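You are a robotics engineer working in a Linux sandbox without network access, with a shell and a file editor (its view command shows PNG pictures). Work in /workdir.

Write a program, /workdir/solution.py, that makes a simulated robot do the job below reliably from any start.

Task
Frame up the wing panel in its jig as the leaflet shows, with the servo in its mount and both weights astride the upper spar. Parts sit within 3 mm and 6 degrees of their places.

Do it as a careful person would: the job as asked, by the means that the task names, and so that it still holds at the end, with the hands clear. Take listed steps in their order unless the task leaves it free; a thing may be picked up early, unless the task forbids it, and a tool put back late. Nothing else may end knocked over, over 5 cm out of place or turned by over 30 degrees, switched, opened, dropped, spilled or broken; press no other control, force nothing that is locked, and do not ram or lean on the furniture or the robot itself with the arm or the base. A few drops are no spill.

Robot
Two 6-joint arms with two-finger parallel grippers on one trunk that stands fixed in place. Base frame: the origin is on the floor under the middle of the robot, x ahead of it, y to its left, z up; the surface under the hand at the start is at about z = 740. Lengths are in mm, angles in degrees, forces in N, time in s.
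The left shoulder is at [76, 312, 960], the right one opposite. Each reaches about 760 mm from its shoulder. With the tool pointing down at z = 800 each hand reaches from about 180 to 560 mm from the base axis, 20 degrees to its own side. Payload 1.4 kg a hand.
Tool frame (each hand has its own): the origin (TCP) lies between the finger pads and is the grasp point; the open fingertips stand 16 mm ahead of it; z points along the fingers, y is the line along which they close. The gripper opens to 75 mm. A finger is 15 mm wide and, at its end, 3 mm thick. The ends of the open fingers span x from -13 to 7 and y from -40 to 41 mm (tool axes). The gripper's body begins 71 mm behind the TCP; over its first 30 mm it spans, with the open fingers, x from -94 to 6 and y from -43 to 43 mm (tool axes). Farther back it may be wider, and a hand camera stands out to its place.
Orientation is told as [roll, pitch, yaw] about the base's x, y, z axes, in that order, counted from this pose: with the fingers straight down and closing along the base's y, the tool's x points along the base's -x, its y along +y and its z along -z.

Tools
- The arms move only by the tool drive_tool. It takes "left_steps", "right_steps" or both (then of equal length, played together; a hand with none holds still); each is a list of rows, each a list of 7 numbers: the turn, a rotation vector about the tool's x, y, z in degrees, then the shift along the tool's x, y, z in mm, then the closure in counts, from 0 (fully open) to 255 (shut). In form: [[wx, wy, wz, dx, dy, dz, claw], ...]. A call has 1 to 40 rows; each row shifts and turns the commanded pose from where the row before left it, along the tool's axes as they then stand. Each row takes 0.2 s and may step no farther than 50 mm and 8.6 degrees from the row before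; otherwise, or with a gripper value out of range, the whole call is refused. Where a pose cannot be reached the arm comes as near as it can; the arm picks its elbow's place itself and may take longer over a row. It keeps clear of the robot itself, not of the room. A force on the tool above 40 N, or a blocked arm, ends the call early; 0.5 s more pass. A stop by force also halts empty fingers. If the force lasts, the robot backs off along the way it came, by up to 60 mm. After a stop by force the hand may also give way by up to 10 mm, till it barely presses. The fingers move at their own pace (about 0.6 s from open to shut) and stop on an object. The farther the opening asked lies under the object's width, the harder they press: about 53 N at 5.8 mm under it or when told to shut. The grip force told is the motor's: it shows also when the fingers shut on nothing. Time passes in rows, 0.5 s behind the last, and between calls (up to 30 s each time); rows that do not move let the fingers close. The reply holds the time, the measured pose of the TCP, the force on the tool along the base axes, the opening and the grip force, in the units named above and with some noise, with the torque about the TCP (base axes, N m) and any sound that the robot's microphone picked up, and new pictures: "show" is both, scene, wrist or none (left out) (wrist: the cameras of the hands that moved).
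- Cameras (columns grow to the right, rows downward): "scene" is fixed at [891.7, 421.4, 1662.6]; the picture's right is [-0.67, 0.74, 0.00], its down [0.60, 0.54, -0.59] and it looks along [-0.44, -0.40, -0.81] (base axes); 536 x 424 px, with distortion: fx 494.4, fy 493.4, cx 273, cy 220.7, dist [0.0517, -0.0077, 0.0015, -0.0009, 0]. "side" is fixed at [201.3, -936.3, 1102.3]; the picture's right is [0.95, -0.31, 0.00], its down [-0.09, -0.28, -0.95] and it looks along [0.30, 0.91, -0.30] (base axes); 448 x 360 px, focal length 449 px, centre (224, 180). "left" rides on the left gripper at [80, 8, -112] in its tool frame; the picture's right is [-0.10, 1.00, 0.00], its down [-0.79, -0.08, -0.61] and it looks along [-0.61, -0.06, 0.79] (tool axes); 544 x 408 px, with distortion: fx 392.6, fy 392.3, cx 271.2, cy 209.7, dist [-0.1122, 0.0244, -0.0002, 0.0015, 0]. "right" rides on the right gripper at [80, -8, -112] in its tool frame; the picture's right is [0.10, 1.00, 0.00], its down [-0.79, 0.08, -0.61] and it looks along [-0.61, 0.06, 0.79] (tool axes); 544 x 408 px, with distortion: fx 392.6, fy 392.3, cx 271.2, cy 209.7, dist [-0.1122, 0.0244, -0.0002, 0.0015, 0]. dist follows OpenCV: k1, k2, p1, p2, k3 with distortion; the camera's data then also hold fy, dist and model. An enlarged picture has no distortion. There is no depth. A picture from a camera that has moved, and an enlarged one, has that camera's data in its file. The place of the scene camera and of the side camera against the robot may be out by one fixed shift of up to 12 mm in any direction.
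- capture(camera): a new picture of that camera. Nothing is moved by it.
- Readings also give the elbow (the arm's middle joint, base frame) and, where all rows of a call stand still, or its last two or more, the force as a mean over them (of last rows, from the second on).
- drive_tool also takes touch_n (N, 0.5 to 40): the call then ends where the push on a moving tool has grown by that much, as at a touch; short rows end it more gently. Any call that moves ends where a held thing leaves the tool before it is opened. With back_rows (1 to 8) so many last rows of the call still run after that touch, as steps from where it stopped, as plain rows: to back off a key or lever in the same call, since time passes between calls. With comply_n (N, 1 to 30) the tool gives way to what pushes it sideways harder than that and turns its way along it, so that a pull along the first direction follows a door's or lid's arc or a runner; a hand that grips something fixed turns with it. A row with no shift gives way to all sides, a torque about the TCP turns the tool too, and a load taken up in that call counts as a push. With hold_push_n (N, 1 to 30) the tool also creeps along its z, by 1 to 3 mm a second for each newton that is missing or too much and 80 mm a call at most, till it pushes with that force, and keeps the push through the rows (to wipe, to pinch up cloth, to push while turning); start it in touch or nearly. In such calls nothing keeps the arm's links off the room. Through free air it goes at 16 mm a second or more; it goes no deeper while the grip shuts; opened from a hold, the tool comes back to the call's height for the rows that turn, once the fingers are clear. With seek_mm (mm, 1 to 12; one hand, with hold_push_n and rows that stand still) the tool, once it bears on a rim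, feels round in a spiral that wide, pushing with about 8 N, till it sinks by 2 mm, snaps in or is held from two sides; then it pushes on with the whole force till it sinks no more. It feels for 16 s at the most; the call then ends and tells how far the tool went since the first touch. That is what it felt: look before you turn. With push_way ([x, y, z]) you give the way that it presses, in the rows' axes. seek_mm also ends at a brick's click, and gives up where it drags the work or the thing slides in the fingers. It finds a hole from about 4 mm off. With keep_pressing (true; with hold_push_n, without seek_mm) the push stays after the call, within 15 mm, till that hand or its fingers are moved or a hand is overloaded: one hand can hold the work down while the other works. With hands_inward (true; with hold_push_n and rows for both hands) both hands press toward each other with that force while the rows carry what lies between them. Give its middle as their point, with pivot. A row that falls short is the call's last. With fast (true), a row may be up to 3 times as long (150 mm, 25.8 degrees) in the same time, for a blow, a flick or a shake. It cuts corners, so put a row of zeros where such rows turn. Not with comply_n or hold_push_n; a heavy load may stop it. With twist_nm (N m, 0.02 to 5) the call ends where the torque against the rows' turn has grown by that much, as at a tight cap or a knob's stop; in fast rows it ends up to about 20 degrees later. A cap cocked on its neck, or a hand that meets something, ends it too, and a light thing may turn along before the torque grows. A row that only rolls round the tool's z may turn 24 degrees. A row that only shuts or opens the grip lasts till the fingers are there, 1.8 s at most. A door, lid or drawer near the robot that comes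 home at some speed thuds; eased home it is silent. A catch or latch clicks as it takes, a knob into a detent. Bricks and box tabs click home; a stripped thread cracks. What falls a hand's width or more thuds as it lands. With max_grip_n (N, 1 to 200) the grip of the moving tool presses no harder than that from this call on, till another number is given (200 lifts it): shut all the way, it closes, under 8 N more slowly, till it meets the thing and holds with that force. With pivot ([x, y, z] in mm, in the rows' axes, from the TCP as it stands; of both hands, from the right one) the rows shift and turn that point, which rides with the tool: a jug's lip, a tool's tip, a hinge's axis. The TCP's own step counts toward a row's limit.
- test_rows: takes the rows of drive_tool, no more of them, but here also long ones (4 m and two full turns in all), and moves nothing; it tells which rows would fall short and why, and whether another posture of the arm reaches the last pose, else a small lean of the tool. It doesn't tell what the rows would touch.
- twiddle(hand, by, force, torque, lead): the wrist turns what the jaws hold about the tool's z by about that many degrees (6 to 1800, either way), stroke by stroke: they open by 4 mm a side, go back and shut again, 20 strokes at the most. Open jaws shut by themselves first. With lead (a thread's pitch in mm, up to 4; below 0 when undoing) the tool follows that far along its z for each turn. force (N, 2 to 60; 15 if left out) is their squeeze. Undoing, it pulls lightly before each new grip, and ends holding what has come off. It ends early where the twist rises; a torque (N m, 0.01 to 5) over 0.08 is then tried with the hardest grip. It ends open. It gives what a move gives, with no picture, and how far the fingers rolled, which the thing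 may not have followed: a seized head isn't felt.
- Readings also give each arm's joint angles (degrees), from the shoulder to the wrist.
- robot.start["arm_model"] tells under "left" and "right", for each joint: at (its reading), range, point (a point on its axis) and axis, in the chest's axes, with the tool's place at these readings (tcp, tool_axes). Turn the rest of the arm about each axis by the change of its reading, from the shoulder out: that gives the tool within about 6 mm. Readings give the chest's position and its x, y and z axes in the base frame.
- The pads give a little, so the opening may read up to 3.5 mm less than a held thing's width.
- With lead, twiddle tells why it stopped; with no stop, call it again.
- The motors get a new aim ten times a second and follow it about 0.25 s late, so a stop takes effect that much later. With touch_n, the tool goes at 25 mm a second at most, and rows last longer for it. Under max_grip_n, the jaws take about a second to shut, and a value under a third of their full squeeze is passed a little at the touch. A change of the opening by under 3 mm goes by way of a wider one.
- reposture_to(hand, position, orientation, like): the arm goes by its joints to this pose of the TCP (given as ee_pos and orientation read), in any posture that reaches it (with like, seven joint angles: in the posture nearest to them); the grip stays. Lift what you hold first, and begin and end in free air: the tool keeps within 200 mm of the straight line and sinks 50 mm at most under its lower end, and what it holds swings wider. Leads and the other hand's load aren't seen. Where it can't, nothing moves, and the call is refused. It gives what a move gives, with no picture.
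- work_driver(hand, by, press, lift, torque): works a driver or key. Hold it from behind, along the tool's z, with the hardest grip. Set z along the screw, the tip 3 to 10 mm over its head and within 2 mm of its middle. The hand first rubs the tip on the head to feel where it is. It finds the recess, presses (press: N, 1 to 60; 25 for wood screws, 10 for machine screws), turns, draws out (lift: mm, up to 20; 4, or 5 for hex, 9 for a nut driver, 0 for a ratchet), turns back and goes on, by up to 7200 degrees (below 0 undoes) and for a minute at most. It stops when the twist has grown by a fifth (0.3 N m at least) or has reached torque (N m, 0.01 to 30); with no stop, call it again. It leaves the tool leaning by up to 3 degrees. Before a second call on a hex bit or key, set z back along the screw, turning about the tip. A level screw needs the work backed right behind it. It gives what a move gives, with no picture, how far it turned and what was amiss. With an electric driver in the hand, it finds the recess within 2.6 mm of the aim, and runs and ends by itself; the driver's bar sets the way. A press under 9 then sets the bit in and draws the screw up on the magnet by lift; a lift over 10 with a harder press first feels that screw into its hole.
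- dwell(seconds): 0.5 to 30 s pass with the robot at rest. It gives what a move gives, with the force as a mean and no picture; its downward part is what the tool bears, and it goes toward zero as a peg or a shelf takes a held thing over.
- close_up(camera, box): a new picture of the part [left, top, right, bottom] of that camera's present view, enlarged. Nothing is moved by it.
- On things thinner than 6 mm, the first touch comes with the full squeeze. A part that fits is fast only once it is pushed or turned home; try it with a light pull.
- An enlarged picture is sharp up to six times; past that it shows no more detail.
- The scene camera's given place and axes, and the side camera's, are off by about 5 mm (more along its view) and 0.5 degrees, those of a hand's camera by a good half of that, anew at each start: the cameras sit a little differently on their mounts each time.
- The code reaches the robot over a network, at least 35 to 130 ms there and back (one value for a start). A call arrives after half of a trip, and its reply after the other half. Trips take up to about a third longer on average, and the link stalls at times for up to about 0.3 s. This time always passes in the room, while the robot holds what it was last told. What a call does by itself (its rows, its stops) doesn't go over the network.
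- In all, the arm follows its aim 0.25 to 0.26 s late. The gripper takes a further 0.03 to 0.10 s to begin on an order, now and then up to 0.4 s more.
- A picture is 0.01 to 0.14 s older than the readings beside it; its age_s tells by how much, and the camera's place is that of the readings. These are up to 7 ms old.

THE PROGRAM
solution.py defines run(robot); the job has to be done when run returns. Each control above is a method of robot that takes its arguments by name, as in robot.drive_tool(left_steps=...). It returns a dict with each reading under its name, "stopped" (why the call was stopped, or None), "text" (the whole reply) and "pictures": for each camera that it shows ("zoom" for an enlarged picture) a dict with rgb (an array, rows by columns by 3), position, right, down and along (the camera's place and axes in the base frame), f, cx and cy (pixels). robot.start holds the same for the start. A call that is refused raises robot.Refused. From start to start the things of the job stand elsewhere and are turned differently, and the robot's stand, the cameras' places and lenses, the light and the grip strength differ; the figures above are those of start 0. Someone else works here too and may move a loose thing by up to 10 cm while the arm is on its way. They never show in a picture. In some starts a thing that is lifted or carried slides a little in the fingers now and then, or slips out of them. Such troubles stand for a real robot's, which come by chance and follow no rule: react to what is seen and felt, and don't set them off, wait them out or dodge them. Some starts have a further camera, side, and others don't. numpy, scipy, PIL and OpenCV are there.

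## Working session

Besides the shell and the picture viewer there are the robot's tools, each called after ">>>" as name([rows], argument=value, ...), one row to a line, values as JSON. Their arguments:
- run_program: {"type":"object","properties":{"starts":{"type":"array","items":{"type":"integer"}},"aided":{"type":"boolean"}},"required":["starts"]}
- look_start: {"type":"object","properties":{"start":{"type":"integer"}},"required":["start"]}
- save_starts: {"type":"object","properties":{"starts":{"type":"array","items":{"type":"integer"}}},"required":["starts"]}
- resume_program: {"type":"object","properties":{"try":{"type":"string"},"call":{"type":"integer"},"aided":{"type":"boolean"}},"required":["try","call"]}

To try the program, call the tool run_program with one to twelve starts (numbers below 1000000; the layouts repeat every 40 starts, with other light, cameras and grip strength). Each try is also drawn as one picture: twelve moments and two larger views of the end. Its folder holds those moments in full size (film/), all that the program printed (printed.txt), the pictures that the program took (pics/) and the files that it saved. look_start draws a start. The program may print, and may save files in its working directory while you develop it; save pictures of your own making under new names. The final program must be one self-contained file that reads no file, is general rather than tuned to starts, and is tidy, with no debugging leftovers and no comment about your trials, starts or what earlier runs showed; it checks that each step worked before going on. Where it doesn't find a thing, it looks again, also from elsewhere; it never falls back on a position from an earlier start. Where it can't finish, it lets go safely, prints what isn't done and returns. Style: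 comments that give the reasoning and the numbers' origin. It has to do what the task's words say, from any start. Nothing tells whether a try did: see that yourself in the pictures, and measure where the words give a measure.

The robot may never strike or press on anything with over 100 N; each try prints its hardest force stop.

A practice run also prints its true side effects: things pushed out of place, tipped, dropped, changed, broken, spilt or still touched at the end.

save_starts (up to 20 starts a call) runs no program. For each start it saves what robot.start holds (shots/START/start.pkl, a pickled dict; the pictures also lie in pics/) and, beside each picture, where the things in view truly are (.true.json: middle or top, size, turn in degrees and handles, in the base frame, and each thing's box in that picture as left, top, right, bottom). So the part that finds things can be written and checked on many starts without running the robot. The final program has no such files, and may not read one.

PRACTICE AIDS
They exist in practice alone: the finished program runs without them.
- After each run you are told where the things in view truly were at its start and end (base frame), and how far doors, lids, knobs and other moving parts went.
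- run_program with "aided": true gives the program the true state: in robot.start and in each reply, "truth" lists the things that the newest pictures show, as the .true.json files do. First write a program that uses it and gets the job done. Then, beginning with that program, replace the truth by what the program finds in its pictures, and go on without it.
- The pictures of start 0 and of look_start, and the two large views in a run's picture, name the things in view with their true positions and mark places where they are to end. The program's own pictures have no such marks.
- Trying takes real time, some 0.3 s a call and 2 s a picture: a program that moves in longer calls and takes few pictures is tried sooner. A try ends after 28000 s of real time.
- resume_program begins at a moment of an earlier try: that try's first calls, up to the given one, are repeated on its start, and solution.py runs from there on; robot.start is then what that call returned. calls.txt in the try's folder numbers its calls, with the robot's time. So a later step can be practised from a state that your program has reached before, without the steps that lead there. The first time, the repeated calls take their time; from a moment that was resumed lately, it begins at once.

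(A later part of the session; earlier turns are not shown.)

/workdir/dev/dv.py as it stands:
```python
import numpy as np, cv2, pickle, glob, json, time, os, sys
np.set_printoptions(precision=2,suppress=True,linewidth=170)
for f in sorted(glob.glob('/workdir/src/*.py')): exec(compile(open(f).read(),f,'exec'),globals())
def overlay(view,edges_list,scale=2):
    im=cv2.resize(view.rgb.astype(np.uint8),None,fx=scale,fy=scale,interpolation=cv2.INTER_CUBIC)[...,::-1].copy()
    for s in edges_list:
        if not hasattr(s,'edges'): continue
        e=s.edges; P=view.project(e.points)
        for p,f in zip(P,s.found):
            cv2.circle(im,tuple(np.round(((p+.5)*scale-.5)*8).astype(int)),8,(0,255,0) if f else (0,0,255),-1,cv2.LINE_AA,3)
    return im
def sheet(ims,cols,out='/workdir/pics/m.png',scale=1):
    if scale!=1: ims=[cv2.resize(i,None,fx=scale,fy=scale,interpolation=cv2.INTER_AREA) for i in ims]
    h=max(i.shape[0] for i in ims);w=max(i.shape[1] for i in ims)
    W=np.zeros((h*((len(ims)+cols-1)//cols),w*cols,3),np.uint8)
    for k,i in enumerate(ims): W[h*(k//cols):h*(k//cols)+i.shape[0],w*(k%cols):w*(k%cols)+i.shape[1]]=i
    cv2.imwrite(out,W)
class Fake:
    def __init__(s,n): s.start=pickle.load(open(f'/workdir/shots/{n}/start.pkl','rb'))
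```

```bash
cd /workdir && cat src/65_finding* src/70_planning*
```

```text
# ======================================================================================
# Finding parts: first in the racks, else by colour anywhere on the bench.
# ======================================================================================

NEAR_STRIP = [(-165, y, MAT_Z) for y in (110, 330, -110, -330)] + [(-20, 500, MAT_Z)]      # where small parts tend to lie
ELSEWHERE = [(-30, y, MAT_Z) for y in (-530, -690, -310, 0, 310)] + [(110, y, MAT_Z) for y in (-520, -200, 200, 480)]


def hue_masks(view):
    """Which pixels pass each colour test; the limits lie midway between the paints' measured hues."""
    red, blue, light = view.hues()
    around = cv2.medianBlur(np.clip(light, 0, 255).astype(np.uint8), 2 * int(view.f / 9) + 1)
    masks = dict(red=(red > .5) & (blue > -.3), brass=(blue < -.6) & (red < .45), wood=red - blue > .2)
    bright = cv2.dilate((masks['red'] | masks['brass']).astype(np.uint8), np.ones((9, 9))) > 0      # these cast shadows
    masks['dark'] = (light < .55 * np.maximum(around, np.median(light))) & (abs(red) < .2) & (abs(blue) < .25) & ~bright
    return masks


def footprint(points):
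    """The convex outline of points on a level, anticlockwise."""
    return cv2.convexHull(points[:, :2].astype(np.float32))[:, 0].astype(float)


class Finder(Cell):
    def __init__(self, robot):
        super().__init__(robot)
        self.leads = []                    # (hue, point, area) of patches that have not been looked into

    def patches(self, shot, hue, backdrop):
        """(points on the level just over the mat, area in mm2) of each patch of a hue that nothing known explains."""
        known = ~np.isin(backdrop.paint, [PAINT[paint] for paint in ('unknown', 'mat', 'plate')])
        if hue == 'dark':
            known |= backdrop.paint == PAINT['plate']
        mask = hue_masks(shot.view)[hue] & (cv2.dilate(known.astype(np.uint8), np.ones((5, 5))) == 0)
        mask = cv2.morphologyEx(mask.astype(np.uint8), cv2.MORPH_OPEN, np.ones((3, 3)))
        size = 2 * int(shot.view.f / 150) + 1
        found = []
        for pixels in blobs(cv2.morphologyEx(mask, cv2.MORPH_CLOSE, np.ones((size, size))), 30):
            points = shot.ground(pixels, MAT_Z + 7)
            depth = apply(inv(shot.T), points)[:, 2]
            area = (depth ** 3).sum() / shot.view.f ** 2 / (shot.T[2, 3] - MAT_Z - 7)
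            x, y, _ = points.mean(0)
            if 50 < area < 15000 and TABLE_X[0] < x < TABLE_X[1] and TABLE_Y[0] < y < TABLE_Y[1]:
                found.append((points[::len(points) // 300 + 1], area))
        return found

    def guesses(self, shot, kind, points, area):
        """Poses, best first, in which the part's outline would cover a patch."""
        centre = points.mean(0)
        axis = np.linalg.svd(points[:, :2] - centre[:2], full_matrices=False)[2][0]
        ring = np.array([(np.cos(a), np.sin(a), 0) for a in np.arange(12) * 30 * DEG])
        heights = self.relief(centre).under(centre + 16 * ring)
        tilts = [np.eye(3)]
        if np.ptp(heights) > 6 and isinstance(kind, Block):      # it may lean on an edge, such as the mat's
            downhill = -(heights - heights.mean()) @ ring
            tilts += [turn(np.cross(UP, downhill) / max(np.linalg.norm(downhill), 1e-9) * a * DEG) for a in (15, 30)]
        slope = np.degrees(np.arctan2(axis[1], axis[0]))
        yaws = range(0, 360, 15) if isinstance(kind, Block) else slope + np.arange(0, 360, 90)
        spots, scored = kind.solid.corners - kind.middle, []
        for R in [lean @ (at(yaw=yaw) @ rest)[:3, :3] for rest in kind.RESTS for lean in tilts
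                  for yaw in yaws[:len(yaws) // (1 + kind.reversible)]]:
            middle = shot.ground(shot.pixels(centre), np.median(heights) - (spots @ R[2]).min())
            outline = footprint(shot.ground(shot.pixels(middle + spots @ R.T), centre[2]))
            sides = (np.roll(outline, -1, 0) - outline)[:, ::-1] * (1, -1)
            size = cv2.contourArea(outline.astype(np.float32))
            along, reach = points[:, :2] @ axis, outline @ axis
            # A patch may be cut short or joined to another, so the part may lie at either end of it.
            ends = along.min() - reach.min(), along.max() - reach.max()
            for shift in (np.mean(ends), *(ends if abs(ends[0] - ends[1]) > 12 else ())):
                inside = (((points[:, None, :2] - outline - shift * axis) * sides).sum(2) < 0).all(1).mean() * area
                T = pose(R, middle + np.r_[shift * axis, 0]) @ at(*-kind.middle)
                scored.append((inside / (area + size - inside), T))
        return [T for _, T in sorted(scored, key=lambda item: -item[0])]

    def identify(self, shot, thing, near):
        """Fits the part to the patch nearest to a point."""
        kind, backdrop = thing.kind, self.backdrop(shot)
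        patches = [patch for patch in self.patches(shot, kind.hue, backdrop) if patch[1] > 150]
        if not patches:
            return False
        points, area = min(patches, key=lambda patch: np.linalg.norm(patch[0] - near, axis=1).min() - patch[1] / 50)
        # The outline gives the direction to the part better than the distance.
        ray = points.mean(0) - shot.T[:3, 3]
        tried, sightings = [], []
        for T in self.guesses(shot, kind, points, area):
            if len(tried) < kind.GUESSES and all(gap(T, other)[0] > 8 or gap(T, other)[1] > 20 for other in tried):
                tried.append(T)
                cov, way = carried(at(*kind.middle), kind.GUESSED), T[:3, :3].T @ ray / np.linalg.norm(ray)
                cov[3:, 3:] += np.outer(way, way) * 6 ** 2
                rough = track(backdrop, kind.solid, inv(shot.T) @ T, cov)
                sightings.append(track(backdrop, kind.solid, rough.T, cov / 9))
        best = max(sightings, key=Sighting.merit)
        if best.good(.6, 60):
            thing.T = shot.T @ best.T
        return best.good(.6, 60)

    def inspect(self, thing, lead):
        """Looks closely at a patch, from a second side if need be."""
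        _, point, _, slope = lead
        for side in range(2):
            if isinstance(thing.kind, Strip):      # the strip is to run across the picture
                across = (slope - 90 + 90) % 180 - 90
                yaws = [across + turn_by for turn_by in (0, 180, -180, 20, -20)]
                shot = self.look_at(point, 300, 1, yaws, (-10, -30)[side])
            else:
                yaws = (0, 30, -30, 60, -60, 90, -90) if side == 0 else (75, -75, 100, -100, 50, -50)
                shot = self.look_at(point, 220, 2.2 if isinstance(thing.kind, Block) else 1.3, yaws)
            if self.identify(shot, thing, point):
                return True
        return False

    def survey(self, point):
        """Notes the unexplained patches round a point."""
        shot = self.look_at(point, 380, lean=0)
        backdrop = self.backdrop(shot)
        for hue in {thing.kind.hue for thing in self.things if thing.T is None}:
            for points, area in self.patches(shot, hue, backdrop):
                x, y = np.linalg.svd(points[:, :2] - points[:, :2].mean(0), full_matrices=False)[2][0]
                self.leads.append((hue, points.mean(0), area, np.degrees(np.arctan2(y, x))))

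    def follow_leads(self, thing, least):
        """Looks into the patches of the part's hue that have at least this share of its size, largest first."""
        kind = thing.kind
        sides = np.sort(kind.size)
        fitting = [lead for lead in self.leads if lead[0] == kind.hue
                   and least * sides[0] * sides[2] < lead[2] < 5 * sides[1] * sides[2]]
        for lead in sorted(fitting, key=lambda lead: -lead[2]):
            if any(lead is other for other in self.leads):
                try:
                    found = self.inspect(thing, lead)
                except Trouble:
                    found = False
                merged = found and lead[2] > 2.3 * sides[1] * sides[2]      # two weights side by side
                self.leads = [other for other in self.leads if merged or other[0] != kind.hue
                              or np.linalg.norm(other[1] - lead[1]) > 25]
                if found:
                    return True
        return False

    def find(self, thing):
        """Searches the bench, beginning where the part was last seen."""
        spots = NEAR_STRIP + ELSEWHERE if isinstance(thing.kind, Block) else ELSEWHERE + NEAR_STRIP
        if thing.last_seen is not None:
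            x, y, _ = thing.last_seen
            spots = [(x + ahead, y, MAT_Z) for ahead in (20, -70, 110)] + sorted(spots, key=lambda spot: abs(spot[1] - y))
            self.leads = []
        for spot in [None] + spots:
            try:
                if spot is not None:
                    self.survey(spot)
                if self.follow_leads(thing, .6):
                    return
            except Trouble as trouble:
                print(trouble)
        if not self.follow_leads(thing, .1):
            raise Missing(f'the {thing.kind.name} was not found')

    def stock_ribs(self):
        """Tells the ribs in their rack apart by their top edges; their sides reflect the neighbours' colours."""
        x = np.r_[-72:-62:3, -49:-33:3, 40:72:4]      # between the notches
        tops, found = np.c_[x, 0 * x, rib_height(x)], {}
        ribs = self.things = [Thing(BALSA_RIB, at(RACK_X, y, MAT_Z)) for y in RACK_SLOTS]
        for yaws in (-25, 0, 25), (25, 45, 0), (-50, -70):
            unsure = [rib for rib in ribs if rib not in found]
            if unsure:
                shot = self.look_at((20, np.mean([rib.T[1, 3] for rib in unsure]), 0), 270, yaws=yaws)
                hues, paint = np.dstack(shot.view.hues()), self.backdrop(shot).paint
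                for rib in unsure:
                    column, row = np.clip(shot.pixels(apply(rib.T, tops)).round(), 0, np.array(paint.shape[::-1]) - 1).astype(int).T
                    samples = hues[row, column][paint[row, column] == PAINT['balsa']]
                    if len(samples) >= 10:
                        red, blue, light = np.median(samples, 0)
                        if red - blue > .2 or light > 1.2 * np.median(hues[paint == PAINT['mat'], 2]):
                            found[rib] = red, -blue * light
        # Balsa has a redness of 0.07, the others 0.3 or more; orange is twice as yellow as brown.
        yellows = {rib: yellow for rib, (red, yellow) in found.items() if red > .17}
        for rib, yellow in yellows.items():
            rib.kind = ORANGE_RIB if 2 * yellow > min(yellows.values()) + max(yellows.values()) else BROWN_RIB
        self.things = list(found)

    def stock_strips(self):
        """Tries each kind of strip on each lane of their rack."""
        shot = self.look_at((-120, np.mean(LANES), 0), 270)
        backdrop = self.backdrop(shot)
        for y in LANES:
            T = at(LANE_X, y, LANE_Z, yaw=90)
            tries = [(self.sight(shot, backdrop, kind, T, [kind.LYING]), kind)
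                     for kind in (SPRUCE_SPAR, CARBON_SPAR, LEADING_EDGE, TRAILING_EDGE)]
            sighting, kind = max(tries, key=lambda item: item[0].share * item[0].good())
            if sighting.good():
                self.things.append(Thing(kind, sighting.T))

    def take_stock(self):
        self.stock_ribs()
        self.stock_strips()
        for kind, count in KIT.items():
            self.things += [Thing(kind) for _ in range(count - sum(thing.kind is kind for thing in self.things))]


# ======================================================================================
# Planning: which hand grips where, and where a part is set down in between if it must be.
# ======================================================================================

class Place:
    """A pose for a part.  rise: how far over it the part is lined up, 3 mm clear of what guides it in."""

    def __init__(self, T, rise, tolerance=.45):
        self.T, self.rise, self.tolerance = T, rise, tolerance

    def ways(self, kind):
        return [self, Place(self.T @ at(yaw=180), self.rise, self.tolerance)] if kind.reversible else [self]

    def holds(self, thing):
        """Whether the part sits here, with a third of the allowed 3 mm and 6 degrees to spare."""
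        kind, T = thing.kind, thing.where()
        for way in self.ways(kind):
            misses = apply(T, kind.corners) - apply(way.T, kind.corners)
            if np.linalg.norm(misses.mean(0)) < 2 and abs(misses[:, 2]).max() < 2.5 and gap(T, way.T)[1] < 4:
                return True
        return False


class Station:
    """What it costs each hand to hold a part with each grasp at one pose."""

    def __init__(self, relief, kind, T, taking):
        self.relief, self.kind, self.T, self.taking = relief, kind, T, taking
        self.rooms, self.eases = {}, {}

    def room(self, grasp):
        """The cost of the fingers' nearness to other things, and by how much they can open."""
        if grasp not in self.rooms:
            tool = self.T @ grasp.tool
            self.rooms[grasp] = np.inf, 0.
            if tool[2, 2] < -np.cos(50 * DEG) and abs(tool[2, 1]) < np.sin(38 * DEG):
                def clear(spare, margin):
                    points = FINGER_POINTS + np.sign(FINGER_POINTS) * (0, (grasp.width + spare) / 2, 0)
                    return self.relief.clearance(apply(tool, points), margin) > .9
                if clear(-.6, 0):
                    spares = self.kind.SPARES if self.taking else (8., 5.)
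                    spare = next((spare for spare in spares if clear(spare, 1.5)), None)
                    cost = 4 + 6 * self.taking if spare is None else 3 * (1 - spare / spares[0])
                    self.rooms[grasp] = cost + 2 * (not clear(0, 1.5)), spare or spares[-1]
        return self.rooms[grasp]

    def ease(self, arm, grasp):
        """The cost of nearness to the arm's limits, there and at the height of travel."""
        if (arm, grasp) not in self.eases:
            tool = self.T @ grasp.tool
            ease = arm.ease(tool) if arm.headroom(tool, -np.inf) >= 0 else -9
            if ease > 1:
                ease = min(ease, arm.ease(shifted(tool, UP * (SAFE_Z + 10 - min(self.T[2, 3], 20)))) + 3)
            self.eases[arm, grasp] = 12 / (ease + 1) if ease > 1 else np.inf
        return self.eases[arm, grasp]


class Move:
    def __init__(self, cost=np.inf, arm=None, grasp=None, start=None, end=None, place=None):
        self.cost, self.arm, self.grasp, self.place, self.final = cost, arm, grasp, place, True
        if grasp is not None:
            self.opening, self.parting = (grasp.width + station.room(grasp)[1] for station in (start, end))


class Planner(Finder):
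    def best_move(self, start, end, place):
        best = Move()
        for grasp in start.kind.grasps:
            if grasp.cost < best.cost and start.room(grasp)[0] < np.inf:
                cost = grasp.cost + start.room(grasp)[0] + end.room(grasp)[0]
                for arm in self.arms:
                    if cost < best.cost and cost + end.ease(arm, grasp) < best.cost:
                        total = cost + end.ease(arm, grasp) + start.ease(arm, grasp)
                        if total < best.cost:
                            best = Move(total, arm, grasp, start, end, place)
        return best

    def stopovers(self, thing):
        """Free places where a part can stand between two grasps."""
        if isinstance(thing.kind, Rib):
            places = ([Place(at(0, y, 0), 11) for y in SLOTS[1:-1]]
                      + [Place(at(RACK_X, y, MAT_Z), 11) for y in RACK_SLOTS[:4]])
        elif isinstance(thing.kind, Strip):
            places = [Place(at(LANE_X, y, LANE_Z, yaw=yaw), 6, 1) for y in LANES[1:5] for yaw in (90, -90)]
        else:
            places = [Place(at(-150, y, MAT_Z, yaw=yaw), 7, 1.5) for y in sorted(range(-150, 320, 45), key=abs)
                      for yaw in (0, 180, 90, -90, 45, -45, 135, -135)]
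        others = [other for other in self.things if other.T is not None and other is not thing
                  and not (isinstance(thing.kind, Rib) and isinstance(other.kind, Strip))]
        berth = 55 if isinstance(thing.kind, Block) else 15
        return [place for place in places if gap(place.T, thing.T) > (10, 0) or gap(place.T, thing.T)[1] > 20
                if all(np.linalg.norm(apply(other.T, other.kind.outline)[:, :2] - place.T[:2, 3], axis=1).min() > berth
                       and np.linalg.norm(other.T[:2, 3] - place.T[:2, 3]) > berth for other in others)]

    def plan(self, thing, place):
        """The next move toward a place: direct if that is easy, else by way of a stopover."""
        kind, T = thing.kind, thing.T
        lowest = apply(T, kind.solid.corners)[:, 2].min()
        for level in MAT_Z, TABLE_Z:       # far from the jig the height is seen a few mm wrong
            if abs(lowest - level) < 6:
                T = shifted(T, UP * (level - lowest))
        start = Station(self.relief(T[:3, 3], thing), kind, T, True)
        relief = self.relief(place.T[:3, 3], thing)
        ends = [(Station(relief, kind, way.T, False), way) for way in place.ways(kind)]
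        best = min((self.best_move(start, *end) for end in ends), key=lambda move: move.cost)
        cheapest, reliefs = best.cost, {}
        for stop in self.stopovers(thing):
            if cheapest < 12:
                break
            key = tuple(stop.T[:2, 3])
            reliefs[key] = reliefs.get(key) or self.relief(stop.T[:3, 3], thing)
            onward = min(self.best_move(Station(reliefs[key], kind, stop.T, True), *end).cost for end in ends)
            if onward + 3 < cheapest:
                first = self.best_move(start, Station(reliefs[key], kind, stop.T, False), stop)
                if first.cost + onward + 3 < cheapest:
                    best, cheapest = first, first.cost + onward + 3
                    best.final = False
        if best.grasp is None:
            raise Missing(f'no hand can grip the {kind.name} where it lies')
        return best
```

```bash
cd /workdir && cat src/80_handling* src/90_job* dev/hook.py dev/build.py dev/lg.sh dev/ov.py dev/rl.py
```

```text
# ======================================================================================
# Picking up and putting in.
# ======================================================================================

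class Handler(Planner):
    def pick(self, thing, move):
        arm, grasp, kind, planned = self.take_turn(move.arm), move.grasp, thing.kind, thing.T
        tips = np.array([apply(FINGERTIP, (x, y * move.opening / 2, 0)) for x in (-7, 7) for y in (-1, 1)])
        rise = apply(thing.T, kind.solid.corners)[:, 2].max() + 10 - apply(thing.T @ grasp.tool, tips)[:, 2].min()
        arm.travel(shifted(thing.T @ grasp.tool, rise * UP), move.opening)
        for height, allowed in (rise, 6), (0, 3):
            for _ in range(3):
                if not self.locate(self.look(arm), thing):
                    thing.lose()
                    raise Trouble(f'the {kind.name} is not where it was')
                if gap(thing.T, planned)[0] > 15 or gap(thing.T, planned)[1] > 10:
                    raise Trouble(f'the {kind.name} has moved')
                tool = shifted(thing.T @ grasp.tool, height * UP)
                off = gap(arm.tool(), tool)[0]
                if off > (1.5 if height else 1):
                    arm.slide(tool, 2)
                if off < allowed:
                    break
            if height:
                arm.slide(thing.T @ grasp.tool, 2.5)
        # The pads will square the part up and centre it; the rest of the miss stays.
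        nominal = grasp.tool @ FINGERTIP
        miss = to_twist(inv(nominal) @ inv(thing.T) @ arm.tool() @ FINGERTIP) * (0, 1, 0, 1, 0, 1)
        arm.grip()
        if not grasp.width - 4.5 < arm.opening < grasp.width + 2:
            arm.release(move.opening)
            raise Trouble(f'the fingers closed to {arm.opening:.1f} mm on the {kind.name}')
        thing.T = thing.gripped = FINGERTIP @ inv(nominal @ from_twist(miss))
        thing.holder, arm.load = arm, thing
        arm.slide(shifted(arm.tool(), 14 * UP), 2.5, free=False)

    def line_up(self, arm, T, tolerance):
        """Brings the held part to a pose by sight."""
        thing = arm.load
        for _ in range(5):
            if not self.watch_load(self.look(arm)):
                raise Trouble(f'the {thing.kind.name} is not seen in the fingers')
            tool = T @ inv(thing.T)
            if gap(arm.tool(), tool)[0] > 3:
                arm.slide(tool, 2)
            elif arm.settle(tool, apply(thing.T, thing.kind.corners), thing.kind.WEIGHTS, tolerance) < 2.5 * tolerance:
                return

    def seat(self, arm, T):
        """Lowers the held part straight down, and wiggles it if it stays high; True if it is home."""
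        thing = arm.load
        home = (T @ inv(thing.T))[2, 3]
        # The arm gives 0.45 N a millimetre: 3 mm press lightly, and a load's own weight comes on top.
        pressed = shifted(arm.tool(), UP * (home - arm.tool()[2, 3] - 3 - 22 * thing.kind.kg))
        arm.slide(pressed, 2, free=False)
        for size in 1.5, 3:
            if arm.tool()[2, 3] < home + 1.2:
                break
            path = [arm.joints_for(pressed, arm.q)]
            for x, y, yaw in (1, 0, 0), (-1, 0, 0), (0, 1, .3), (0, -1, -.3), (0, 0, 0):
                turned = pose(at(yaw=yaw * size)[:3, :3] @ pressed[:3, :3], pressed[:3, 3])
                path += arm.line(path[-1], shifted(turned, (x * size, y * size, 0)), 1.5)
            arm.follow(path, free=False)
        return arm.tool()[2, 3] < home + 1.2

    def let_go(self, arm, opening):
        thing = arm.load
        thing.T, thing.holder = thing.where(), None
        arm.release(opening)
        arm.slide(shifted(arm.tool(), 22 * UP), 2.5)

    def put(self, move):
        arm, place = move.arm, move.place
        thing, high = arm.load, max(place.rise + 5, 33 - place.T[2, 3])      # the fences are 26 mm high
        arm.travel(shifted(place.T, high * UP) @ inv(thing.T))
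        self.line_up(arm, shifted(place.T, high * UP), max(place.tolerance, 1))
        for _ in range(5):
            arm.slide(shifted(place.T, place.rise * UP) @ inv(thing.T), 2.5)
            self.line_up(arm, shifted(place.T, place.rise * UP), place.tolerance)
            if self.seat(arm, place.T) and self.watch_load(self.look(arm)) and place.holds(thing):
                break
            arm.slide(shifted(arm.tool(), (place.rise + 3) * UP), 2.5, free=False)
        else:
            self.seat(arm, place.T)
        self.let_go(arm, move.parting)

    def check(self, thing, arm=None):
        """Looks at where a part has come to lie."""
        for again in False, True:
            if isinstance(thing.kind, Strip):
                shot = self.look_at(thing.middle(), 275, yaws=(0, 15, -15), lean=-25 if again else -10)
            elif again or arm is None:
                shot = self.look_at(thing.middle(), 220, 1.4, (35, -35, 60, -60, 0))
            else:
                arm.slide(shifted(arm.tool(), 12 * UP), 6, min(thing.kind.size[:2]) + 30)
                shot = self.look(arm)
            if self.locate(shot, thing):
                return
        thing.lose()


# ======================================================================================
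# The job, in the leaflet's order.
# ======================================================================================

def rib_steps(kind, slots):
    """Far slots come first, so that the near ones are still free for handing a rib from one arm to the other."""
    return [(f'{kind.name} in slot {slot}', kind, Place(at(0, SLOTS[slot - 1], 0), 11)) for slot in slots]


STEPS = [('lower spar', SPRUCE_SPAR, Place(at(SPAR_X, 0, 0), 9)),
         *rib_steps(BROWN_RIB, (1, 2)), *rib_steps(ORANGE_RIB, (6, 5)), *rib_steps(BALSA_RIB, (9, 8, 7, 4, 3)),
         # Its rounded nose finds the stops, so it is aimed a little toward them.
         ('leading edge', LEADING_EDGE, Place(at(-82, 0, 0), 16)),
         ('trailing edge', TRAILING_EDGE, Place(at(88.5, 0, 0), 11)),
         ('front carbon spar', CARBON_SPAR, Place(at(CARBON_X[0], 0, NOTCH_FLOORS[CARBON_X[0]]), 10.5)),
         ('rear carbon spar', CARBON_SPAR, Place(at(CARBON_X[1], 0, NOTCH_FLOORS[CARBON_X[1]]), 10)),
         ('upper spar', SPRUCE_SPAR, Place(at(SPAR_X, 0, NOTCH_FLOORS[SPAR_X]), 11)),
         ('servo mount', MOUNT, Place(at(RECESS_X, -19, 10), 12.5)),
         ('servo', SERVO, Place(at(RECESS_X, -19, 5.7), 18.5)),
         ('weight by the root', WEIGHT, Place(at(SPAR_X, 95, 18), 13)),
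         ('weight by the tip', WEIGHT, Place(at(SPAR_X, -133, 18), 13))]


class Job(Handler):
    def push_out(self, thing):
        """Pushes the trailing edge down the ribs' tails until it drops in between them and the stops.

        Its place lies too far out for an upright tool, and nothing there would guide it in from above.
        """
        start = apply(thing.T, thing.kind.corners)[:, 0].min() - 6
        for arm, y, lean in [(arm, y, lean) for lean in (-30, -40) for y in (-19, 19) for arm in self.arms[::-1]]:
            # The open fingers stand in two gaps between ribs and push with their far corners.
            first, last = (at(x, y, 10.5, pitch=lean) @ pose(TOOL_DOWN) @ at(6.5) @ inv(FINGERTIP) for x in (start, 78))
            if arm.ease(last) > 3:
                self.take_turn(arm).travel(shifted(first, 30 * UP), 73)
                self.look(arm)
                arm.slide(shifted(first, 27 * UP))
                arm.slide(first)
                self.look(arm)
                arm.slide(first)
                arm.slide(last, 1.5, free=False)
                arm.slide(shifted(last, (-10, 0, 3)), free=False)
                thing.T = at(88.5, 0, 0)
                return
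        raise Missing('no hand reaches the trailing edge\'s place')

    def advance(self, thing, place):
        """One move of a part toward its place."""
        if thing.T is None:
            self.find(thing)
        if isinstance(thing.kind, Block):      # its neighbours must be known before the fingers go down
            for other in self.things:
                if other.T is None and isinstance(other.kind, Block):
                    self.find(other)
        on_tails = Place(at(54, 0, rib_height(41)), 6, .7)
        if thing.kind is TRAILING_EDGE and np.linalg.norm((thing.T[:3, 3] - (65, 0, 10)) / (30, 3, 12)) < 1:
            self.push_out(thing)
            return self.check(thing)
        move = self.plan(thing, on_tails if thing.kind is TRAILING_EDGE else place)
        self.pick(thing, move)
        self.put(move)
        if move.final and thing.kind is not TRAILING_EDGE:
            self.check(thing, move.arm)

    def recover(self):
        """Empties the hands and lifts them."""
        for arm in self.arms:
            if arm.load is not None:
                thing = arm.load
                arm.release(arm.opening + 10)
                thing.lose()
            if not arm.parked:
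                arm.slide(arm.raised(arm.tool()), 5)

    def install(self, kind, place):
        spare = [thing for thing in self.things if thing.kind is kind and not thing.placed]
        thing = min(spare, key=lambda t: 1e4 if t.T is None else np.linalg.norm(t.T[:3, 3] - place.T[:3, 3]))
        for _ in range(8):
            try:
                self.advance(thing, place)
            except Missing:
                raise
            except Trouble as trouble:
                print(trouble)
                self.recover()
            if thing.T is not None and place.holds(thing):
                thing.placed = True
                return
        raise Missing(f'the {kind.name} would not go in')


def run(robot):
    job, done = Job(robot), 0
    try:
        job.find_jig()
        job.take_stock()
        for _, kind, place in STEPS:
            job.install(kind, place)
            done += 1
    except Trouble as trouble:
        print(trouble)
    for arm in job.arms:
        arm.park()
    print('The panel is framed up.' if done == len(STEPS) else 'Not done: ' + ', '.join(step[0] for step in STEPS[done:]))

# ---------------- development hook (not in the final program) ----------------
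import pickle, base64, os, traceback, zlib, time as _time, builtins
np.set_printoptions(precision=1, suppress=True, linewidth=200)
KINDS = {k.name: k for k in KIT}
class Dev:
    calls = 0; t = 0.; truth = {}; log = None; job = None; last = None; pics = 0; replies = []
def log(*a):
    if Dev.log is not None:
        Dev.log.write('%4d %6.1f ' % (Dev.calls, Dev.t) + ' '.join(str(x) for x in a) + '\n'); Dev.log.flush()
def print(*a):
    log('PRINT', *a); builtins.print('[%d]' % Dev.calls, *a)
def fmt(T):
    if T is None: return 'None'
    return '(%.1f %.1f %.1f|%.1f %.1f %.1f)' % (*T[:3, 3], *Rotation.from_matrix(T[:3, :3]).as_euler('xyz', degrees=True))
def ftool(T): return fmt(T @ pose(TOOL_DOWN))
class Proxy:
    def __init__(s, r): s._r = r; s.start = r.start; s.Refused = r.Refused
    def __getattr__(s, name):
        f = getattr(s._r, name)
        def call(**k):
            Dev.calls += 1
            r = f(**k); Dev.t = r.get('t', Dev.t); Dev.last = r
            if 'truth' in r and r.get('pictures'): Dev.truth = r['truth']
            if r.get('pictures'): Dev.pics += 1
            Dev.replies.append((Dev.calls, name, k, {a: b for a, b in r.items() if a not in ('pictures',)}))
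            if r.get('stopped'): log('STOPPED', r['stopped'])
            extra = [l for l in r.get('text', '').split('\n') if any(w in l.lower() for w in ('sound', 'heard', 'thud', 'click', 'slid', 'short'))]
            if extra: log('TEXT', extra)
            return r
        return call
def dump(job):
    d = dict(cal=dict(job.calibration.__dict__), calls=Dev.calls, job={k: v for k, v in job.__dict__.items() if k not in ('calibration', 'arms', 'left', 'right', 'things', 'robot')})
    idx = lambda t: None if t is None else [i for i, o in enumerate(job.things) if o is t][0]
    d['arms'] = [dict({k: v for k, v in a.__dict__.items() if k not in ('robot', 'calibration', 'chain', 'load', 'lens', 'cell')}, chain=dict(a.chain.__dict__), load=idx(a.load),
                      lens=dict(a.lens, rgb=a.lens['rgb'].shape)) for a in job.arms]
    d['things'] = [dict({k: v for k, v in t.__dict__.items() if isinstance(v, (np.ndarray, int, float, bool, type(None), str))}, kind=t.kind.name, holder=t.holder and t.holder.side) for t in job.things]
    return pickle.dumps(d)
def restore(blob, robot):
    d = pickle.loads(blob); job = object.__new__(_Job); job.__dict__.update(d['job']); job.robot = robot
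    job.calibration = Calibration.__new__(Calibration); job.calibration.__dict__.update(d['cal'])
    job.arms = []
    for a in d['arms']:
        arm = Arm.__new__(Arm); arm.__dict__.update(a); arm.robot, arm.calibration = robot, job.calibration
        arm.chain = Chain.__new__(Chain); arm.chain.__dict__.update(a['chain']); arm.lens = dict(a['lens'], rgb=np.zeros(a['lens']['rgb'], np.uint8)); job.arms.append(arm)
    job.left, job.right = job.arms; job.things = []
    for t in d['things']:
        th = Thing(KINDS[t['kind']]); th.__dict__.update(t); th.kind = KINDS[t['kind']]; th.holder = t['holder'] and getattr(job, t['holder']); job.things.append(th)
    for arm in job.arms: arm.load = None if arm.load is None else job.things[arm.load]
    Dev.calls = d['calls']
    return job
def save_overlay(view, sightings, tag):
    if Dev.log is None: return
    im = cv2.resize(view.rgb.astype(np.uint8), None, fx=1.5, fy=1.5, interpolation=cv2.INTER_CUBIC)[..., ::-1].copy()
    for s in sightings:
        if hasattr(s, 'edges'):
            for p, f in zip(view.project(s.edges.points), s.found):
                cv2.circle(im, tuple(np.round(((p + .5) * 1.5 - .5) * 8).astype(int)), 7, (0, 255, 0) if f else (0, 0, 255), -1, cv2.LINE_AA, 3)
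    cv2.putText(im, '%d %s' % (Dev.calls, tag), (5, 22), 0, .7, (0, 255, 255), 2)
    Dev.files['%04d_%s.jpg' % (Dev.calls, tag.replace(' ', '_'))] = cv2.imencode('.jpg', im, [1, 85])[1].tobytes()
def truth_of(thing):
    """True middle minus estimated middle, in the jig frame."""
    things = Dev.truth.get('things', []) if isinstance(Dev.truth, dict) else Dev.truth
    if not things or thing.T is None or Dev.true_jig is None: return ''
    word = thing.kind.name.split()[0]
    c = [t for t in things if word in t['name'] and 'centre' in t]
    if not c: return ''
    m = thing.middle(); t = min(c, key=lambda t: np.linalg.norm(np.array(t['centre']) - Dev.true_jig - m))
    return 'TRUE %s yaw %s tilt %s off %s' % (np.array(t['centre']) - Dev.true_jig, t['yaw'], t['tilt'], np.array(t['centre']) - Dev.true_jig - m)
def wrap(cls, name, after, before=None):
    f = getattr(cls, name)
    def g(self, *a, **k):
        if before: before(self, *a, **k)
        r = f(self, *a, **k)
        if after: after(r, self, *a, **k)
        return r
    setattr(cls, name, g)
_likeliest, _track = likeliest, track
def likeliest(*a, **k):
    Dev.sighting = _likeliest(*a, **k); return Dev.sighting
Dev.tracks = []
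def track(*a, **k):
    s = _track(*a, **k); Dev.tracks = Dev.tracks[-60:] + [s]; return s
def _shot(r, self, arm, *a, **k):
    Dev.tracks = []; Dev.before = self.T.copy()
    if Dev.job is not None and Dev.log is not None:
        p = Dev.last['pictures']['zoom']
        Dev.files['%04d.snap' % Dev.calls] = pickle.dumps(dict(job=dump(Dev.job), side=arm.side, truth=Dev.truth, picture=dict(p, rgb=cv2.imencode('.png', p['rgb'])[1].tobytes())))
wrap(Shot, '__init__', _shot)
def _jig(r, self, shot):
    s = max(Dev.tracks, key=Sighting.merit) if Dev.tracks else Sighting(None, None)
    d = to_twist(inv(Dev.before) @ shot.T); tip = apply(inv(shot.arm.camera_mount()), (0, 0, 16))
    log('  look', shot.arm.side[0], 'jig', r, '%.2f %d' % (s.share, s.count), 'tipshift', apply(shot.T, tip) - apply(Dev.before, tip), 'tool', ftool(shot.arm.tool()))
    Dev.jig_sighting = s
    if not r: save_overlay(shot.view, [s], 'nojig')
wrap(Cell, 'learn_from_jig', _jig)
wrap(Cell, 'learn_from_fingers', lambda r, self, arm: log('  fingers', arm.side, r, '%.2f %d' % (Dev.tracks[-1].share, Dev.tracks[-1].count), self.calibration.part(arm.side, Calibration.MOUNT) / [DEG, DEG, DEG, 1, 1, 1]))
def _loc(r, self, shot, thing):
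    s = Dev.sighting; log('  locate', thing.kind.name, r, '%.2f %d' % (s.share, s.count), fmt(thing.T), truth_of(thing)); save_overlay(shot.view, [s, Dev.jig_sighting], 'loc')
wrap(Cell, 'locate', _loc)
def _load(r, self, shot):
    s = Dev.sighting; th = shot.arm.load
    log('  load', r, '%.2f %d' % (s.share, s.count), 'at', fmt(th.where()), 'slid', fmt(inv(th.gripped) @ th.T), truth_of(th)); save_overlay(shot.view, [s, Dev.jig_sighting], 'load')
wrap(Cell, 'watch_load', _load)
def _ident(r, self, shot, thing, near):
    s = max(Dev.tracks[1:] or Dev.tracks or [Sighting(None, None)], key=Sighting.merit)
    log('  identify', thing.kind.name, r, '%.2f %d' % (s.share, s.count), fmt(thing.T), truth_of(thing)); save_overlay(shot.view, [s], 'ident')
wrap(Finder, 'identify', _ident, lambda *a, **k: setattr(Dev, 'tracks', []))
wrap(Finder, 'survey', lambda r, self, *a, **k: log('  leads', [(l[0], l[1][:2].round().tolist(), round(l[2])) for l in self.leads]))
def _play(r, self, aims, claw=None, **k):
    log('  play', self.side[0], len(aims), 'tool', ftool(self.tool()), 'w %.1f' % self.opening, 'F', np.array(Dev.last[self.side + '_ft_force']), 'lead', np.round(self.aimed - self.q, 2).tolist())
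wrap(Arm, 'play', _play)
def _plan(m, self, thing, place):
    t = m.grasp.tool @ FINGERTIP
    log(' PLAN', thing.kind.name, m.arm.side, 'tip', t[:3, 3], 'from', ftool(thing.T @ m.grasp.tool), 'to', ftool(m.place.T @ m.grasp.tool), 'cost %.1f' % m.cost, 'final', m.final, 'open', m.opening, m.parting)
wrap(Planner, 'plan', _plan)
for _n in 'pick put line_up seat let_go check push_out recover find'.split():
    if hasattr(Job, _n): wrap(Job, _n, (lambda n: lambda r, *a, **k: r is None or log(' ', n, '->', r))(_n), (lambda n: lambda *a, **k: log(' ' + n.upper()))(_n))
def _stock(r, self):
    for t in self.things: log('  stock', t.kind.name, fmt(t.T), truth_of(t))
wrap(Finder, 'take_stock', _stock)
class Halt(BaseException): pass
def _before_install(self, *a, **k):
    n = sum(t.placed for t in self.things)
    Dev.files['step%02d.state' % n] = dump(self)
    log('STEP', n, STEPS[n][0] if n < len(STEPS) else '', 'pics', Dev.pics)
    if n >= STOP_AT: raise Halt
wrap(Job, 'install', None, _before_install)
_run, _Job = run, Job
def run(robot):
    global Job
    Dev.log = open('log.txt', 'w'); Dev.files = {}; Dev.true_jig = None; Dev.replies = []; Dev.calls = Dev.pics = 0; Dev.job = None
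    robot = Proxy(robot); t0 = _time.time()
    Dev.truth = robot.start.get('truth', [])
    things = Dev.truth.get('things', []) if isinstance(Dev.truth, dict) else Dev.truth
    if RESUME:
        blob, Dev.true_jig = pickle.loads(zlib.decompress(base64.b64decode(RESUME)))
    else:
        ribs = [t['centre'] for t in things if 'rib' in t['name']]
        if len(ribs) == 9: Dev.true_jig = np.array([ribs[0][0] - 35, min(r[1] for r in ribs) - 201, 766])
    Dev.files['true_jig'] = Dev.true_jig
    def make(robot):
        Dev.job = restore(blob, robot) if RESUME else _Job(robot)
        if RESUME:
            Dev.job.find_jig = Dev.job.take_stock = lambda: None
            n = sum(t.placed for t in Dev.job.things); install = Dev.job.install; count = [0]
            def skip(*a, **k):
                count[0] += 1
                if count[0] > n:
                    del Dev.job.install, Dev.job.find_jig, Dev.job.take_stock
                    return install(*a, **k)
            Dev.job.install = skip
        return Dev.job
    class JobMaker:
        def __new__(cls, robot=None): return make(robot) if robot is not None else object.__new__(_Job)
    Job = JobMaker
    try:
        _run(robot)
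    except Halt:
        print('halted')
    except Exception:
        print(traceback.format_exc()[-1500:])
    finally:
        Job = _Job
        builtins.print('calls %d pics %d t %.0f real %.0f' % (Dev.calls, Dev.pics, Dev.t, _time.time() - t0))
        Dev.files['replies'] = Dev.replies
        pickle.dump(Dev.files, open('files.pkl', 'wb'))
"""build.py [final] | [stop=K] [resume=runs/NNN_startS:K]"""
import sys, glob, pickle, base64, zlib
o=dict(a.split('=') if '=' in a else (a,1) for a in sys.argv[1:])
src=''.join(open(f).read() for f in sorted(glob.glob('/workdir/src/*.py')))
if 'final' not in o:
    res=''
    if 'resume' in o:
        d,k=o['resume'].split(':'); F=pickle.load(open(d+'/files.pkl','rb')); blob=F['step%02d.state'%int(k)]
        res=base64.b64encode(zlib.compress(pickle.dumps((blob,F['true_jig'])))).decode(); print('resume at call',pickle.loads(blob)['calls'])
    src+='\nSTOP_AT=%d\nRESUME=%r\n'%(int(o.get('stop',99)),res)+open('/workdir/dev/hook.py').read()
    if 'extra' in o: src+=open(o['extra']).read()
open('/workdir/solution.py','w').write(src); compile(src,'s','exec')
#!/bin/bash
# lg.sh RUN FROM TO [grep pattern]
awk -v a=$2 -v b=$3 '$1>=a && $1<=b' /workdir/runs/$1*/log.txt | grep -E "${4:-.}" | sed -E 's/^ *([0-9]+) +[0-9.]+ +/\1 /; s/ lead .*//; s/-0\.0/0/g; s/ +/ /g; s/\[ /[/g; s/ yaw / y/; s/ tilt / t/' | cut -c1-190
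"""ov.py RUN call [call...]  -> pics/m.png with the overlays (or raw pictures) of these calls"""
import sys, pickle, cv2, numpy as np, glob
d=glob.glob('/workdir/runs/'+sys.argv[1]+'*')[0]; F=pickle.load(open(d+'/files.pkl','rb')); ims=[]
for c in sys.argv[2:]:
    raw=c.endswith('r'); c=int(c.rstrip('r'))
    k=[] if raw else [k for k in F if k.startswith('%04d_'%c)]
    if k: ims.append(cv2.imdecode(np.frombuffer(F[k[-1]],np.uint8),1))
    else:
        im=cv2.imdecode(np.frombuffer(pickle.loads(F['%04d.snap'%c])['picture']['rgb'],np.uint8),1)[...,::-1]
        im=cv2.resize(im,None,fx=1.5,fy=1.5,interpolation=cv2.INTER_CUBIC); cv2.putText(im,str(c),(5,22),0,.7,(0,255,255),2); ims.append(im)
cols=1 if len(ims)==1 else 2 if len(ims)<=4 else 3
if len(ims)>4: ims=[cv2.resize(i,None,fx=2/3,fy=2/3,interpolation=cv2.INTER_AREA) for i in ims]
h=max(i.shape[0] for i in ims);w=max(i.shape[1] for i in ims)
W=np.zeros((h*((len(ims)+cols-1)//cols),w*cols,3),np.uint8)
for k,i in enumerate(ims): W[h*(k//cols):h*(k//cols)+i.shape[0],w*(k%cols):w*(k%cols)+i.shape[1]]=i
cv2.imwrite('/workdir/pics/m.png',W)
import sys; sys.path.insert(0,'/workdir/dev')
from dv import *
STOP_AT=99;RESUME=''
_p=print
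exec(compile(open('/workdir/dev/hook.py').read(),'hook','exec'),globals())
print=_p
np.set_printoptions(precision=2,suppress=True,linewidth=190)
_F={}
def files(run):
    if run not in _F: _F[run]=pickle.load(open(glob.glob('/workdir/runs/'+run+'*')[0]+'/files.pkl','rb'))
    return _F[run]
def snap(run,c):
    d=pickle.loads(files(run)['%04d.snap'%c]); job=restore(d['job'],None); p=d['picture']; p['rgb']=cv2.imdecode(np.frombuffer(p['rgb'],np.uint8),1)
    shot=Shot.__new__(Shot); shot.arm=getattr(job,d['side']); shot.view=View(p); shot.refresh(); Dev.before=shot.T; Dev.truth=d['truth']; Dev.true_jig=files(run)['true_jig']; Dev.tracks=[]
    return job,shot
def moves(run,side,state='step00.state'):
    """(call, rows of joint aims, q before, q after)"""
    F=files(run); k=sorted(k for k in F if k.endswith('.state'))[0]; job=restore(F[k],None); arm=getattr(job,side); first=Dev.calls; T=arm.aim; q=arm.q; a=arm.aimed; out=[]
    for c,name,k,r in F['replies']:
        if c>first and name=='drive_tool' and side+'_steps' in k:
            aims=[a]
            for row in k[side+'_steps']:
                T=T@from_twist(np.r_[np.array(row[:3])*DEG,row[3:6]]); a=arm.chain.solve(T,a)[0]; aims.append(a)
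            read=at(*r[side+'_ee_pos'],*r[side+'_orientation'])@pose(TOOL_DOWN); q1=arm.chain.solve(read,np.array(r[side+'_joint angles'])[JOINTS])[0]
            out.append((c,np.array(aims),q,q1)); q=q1
    return out
```

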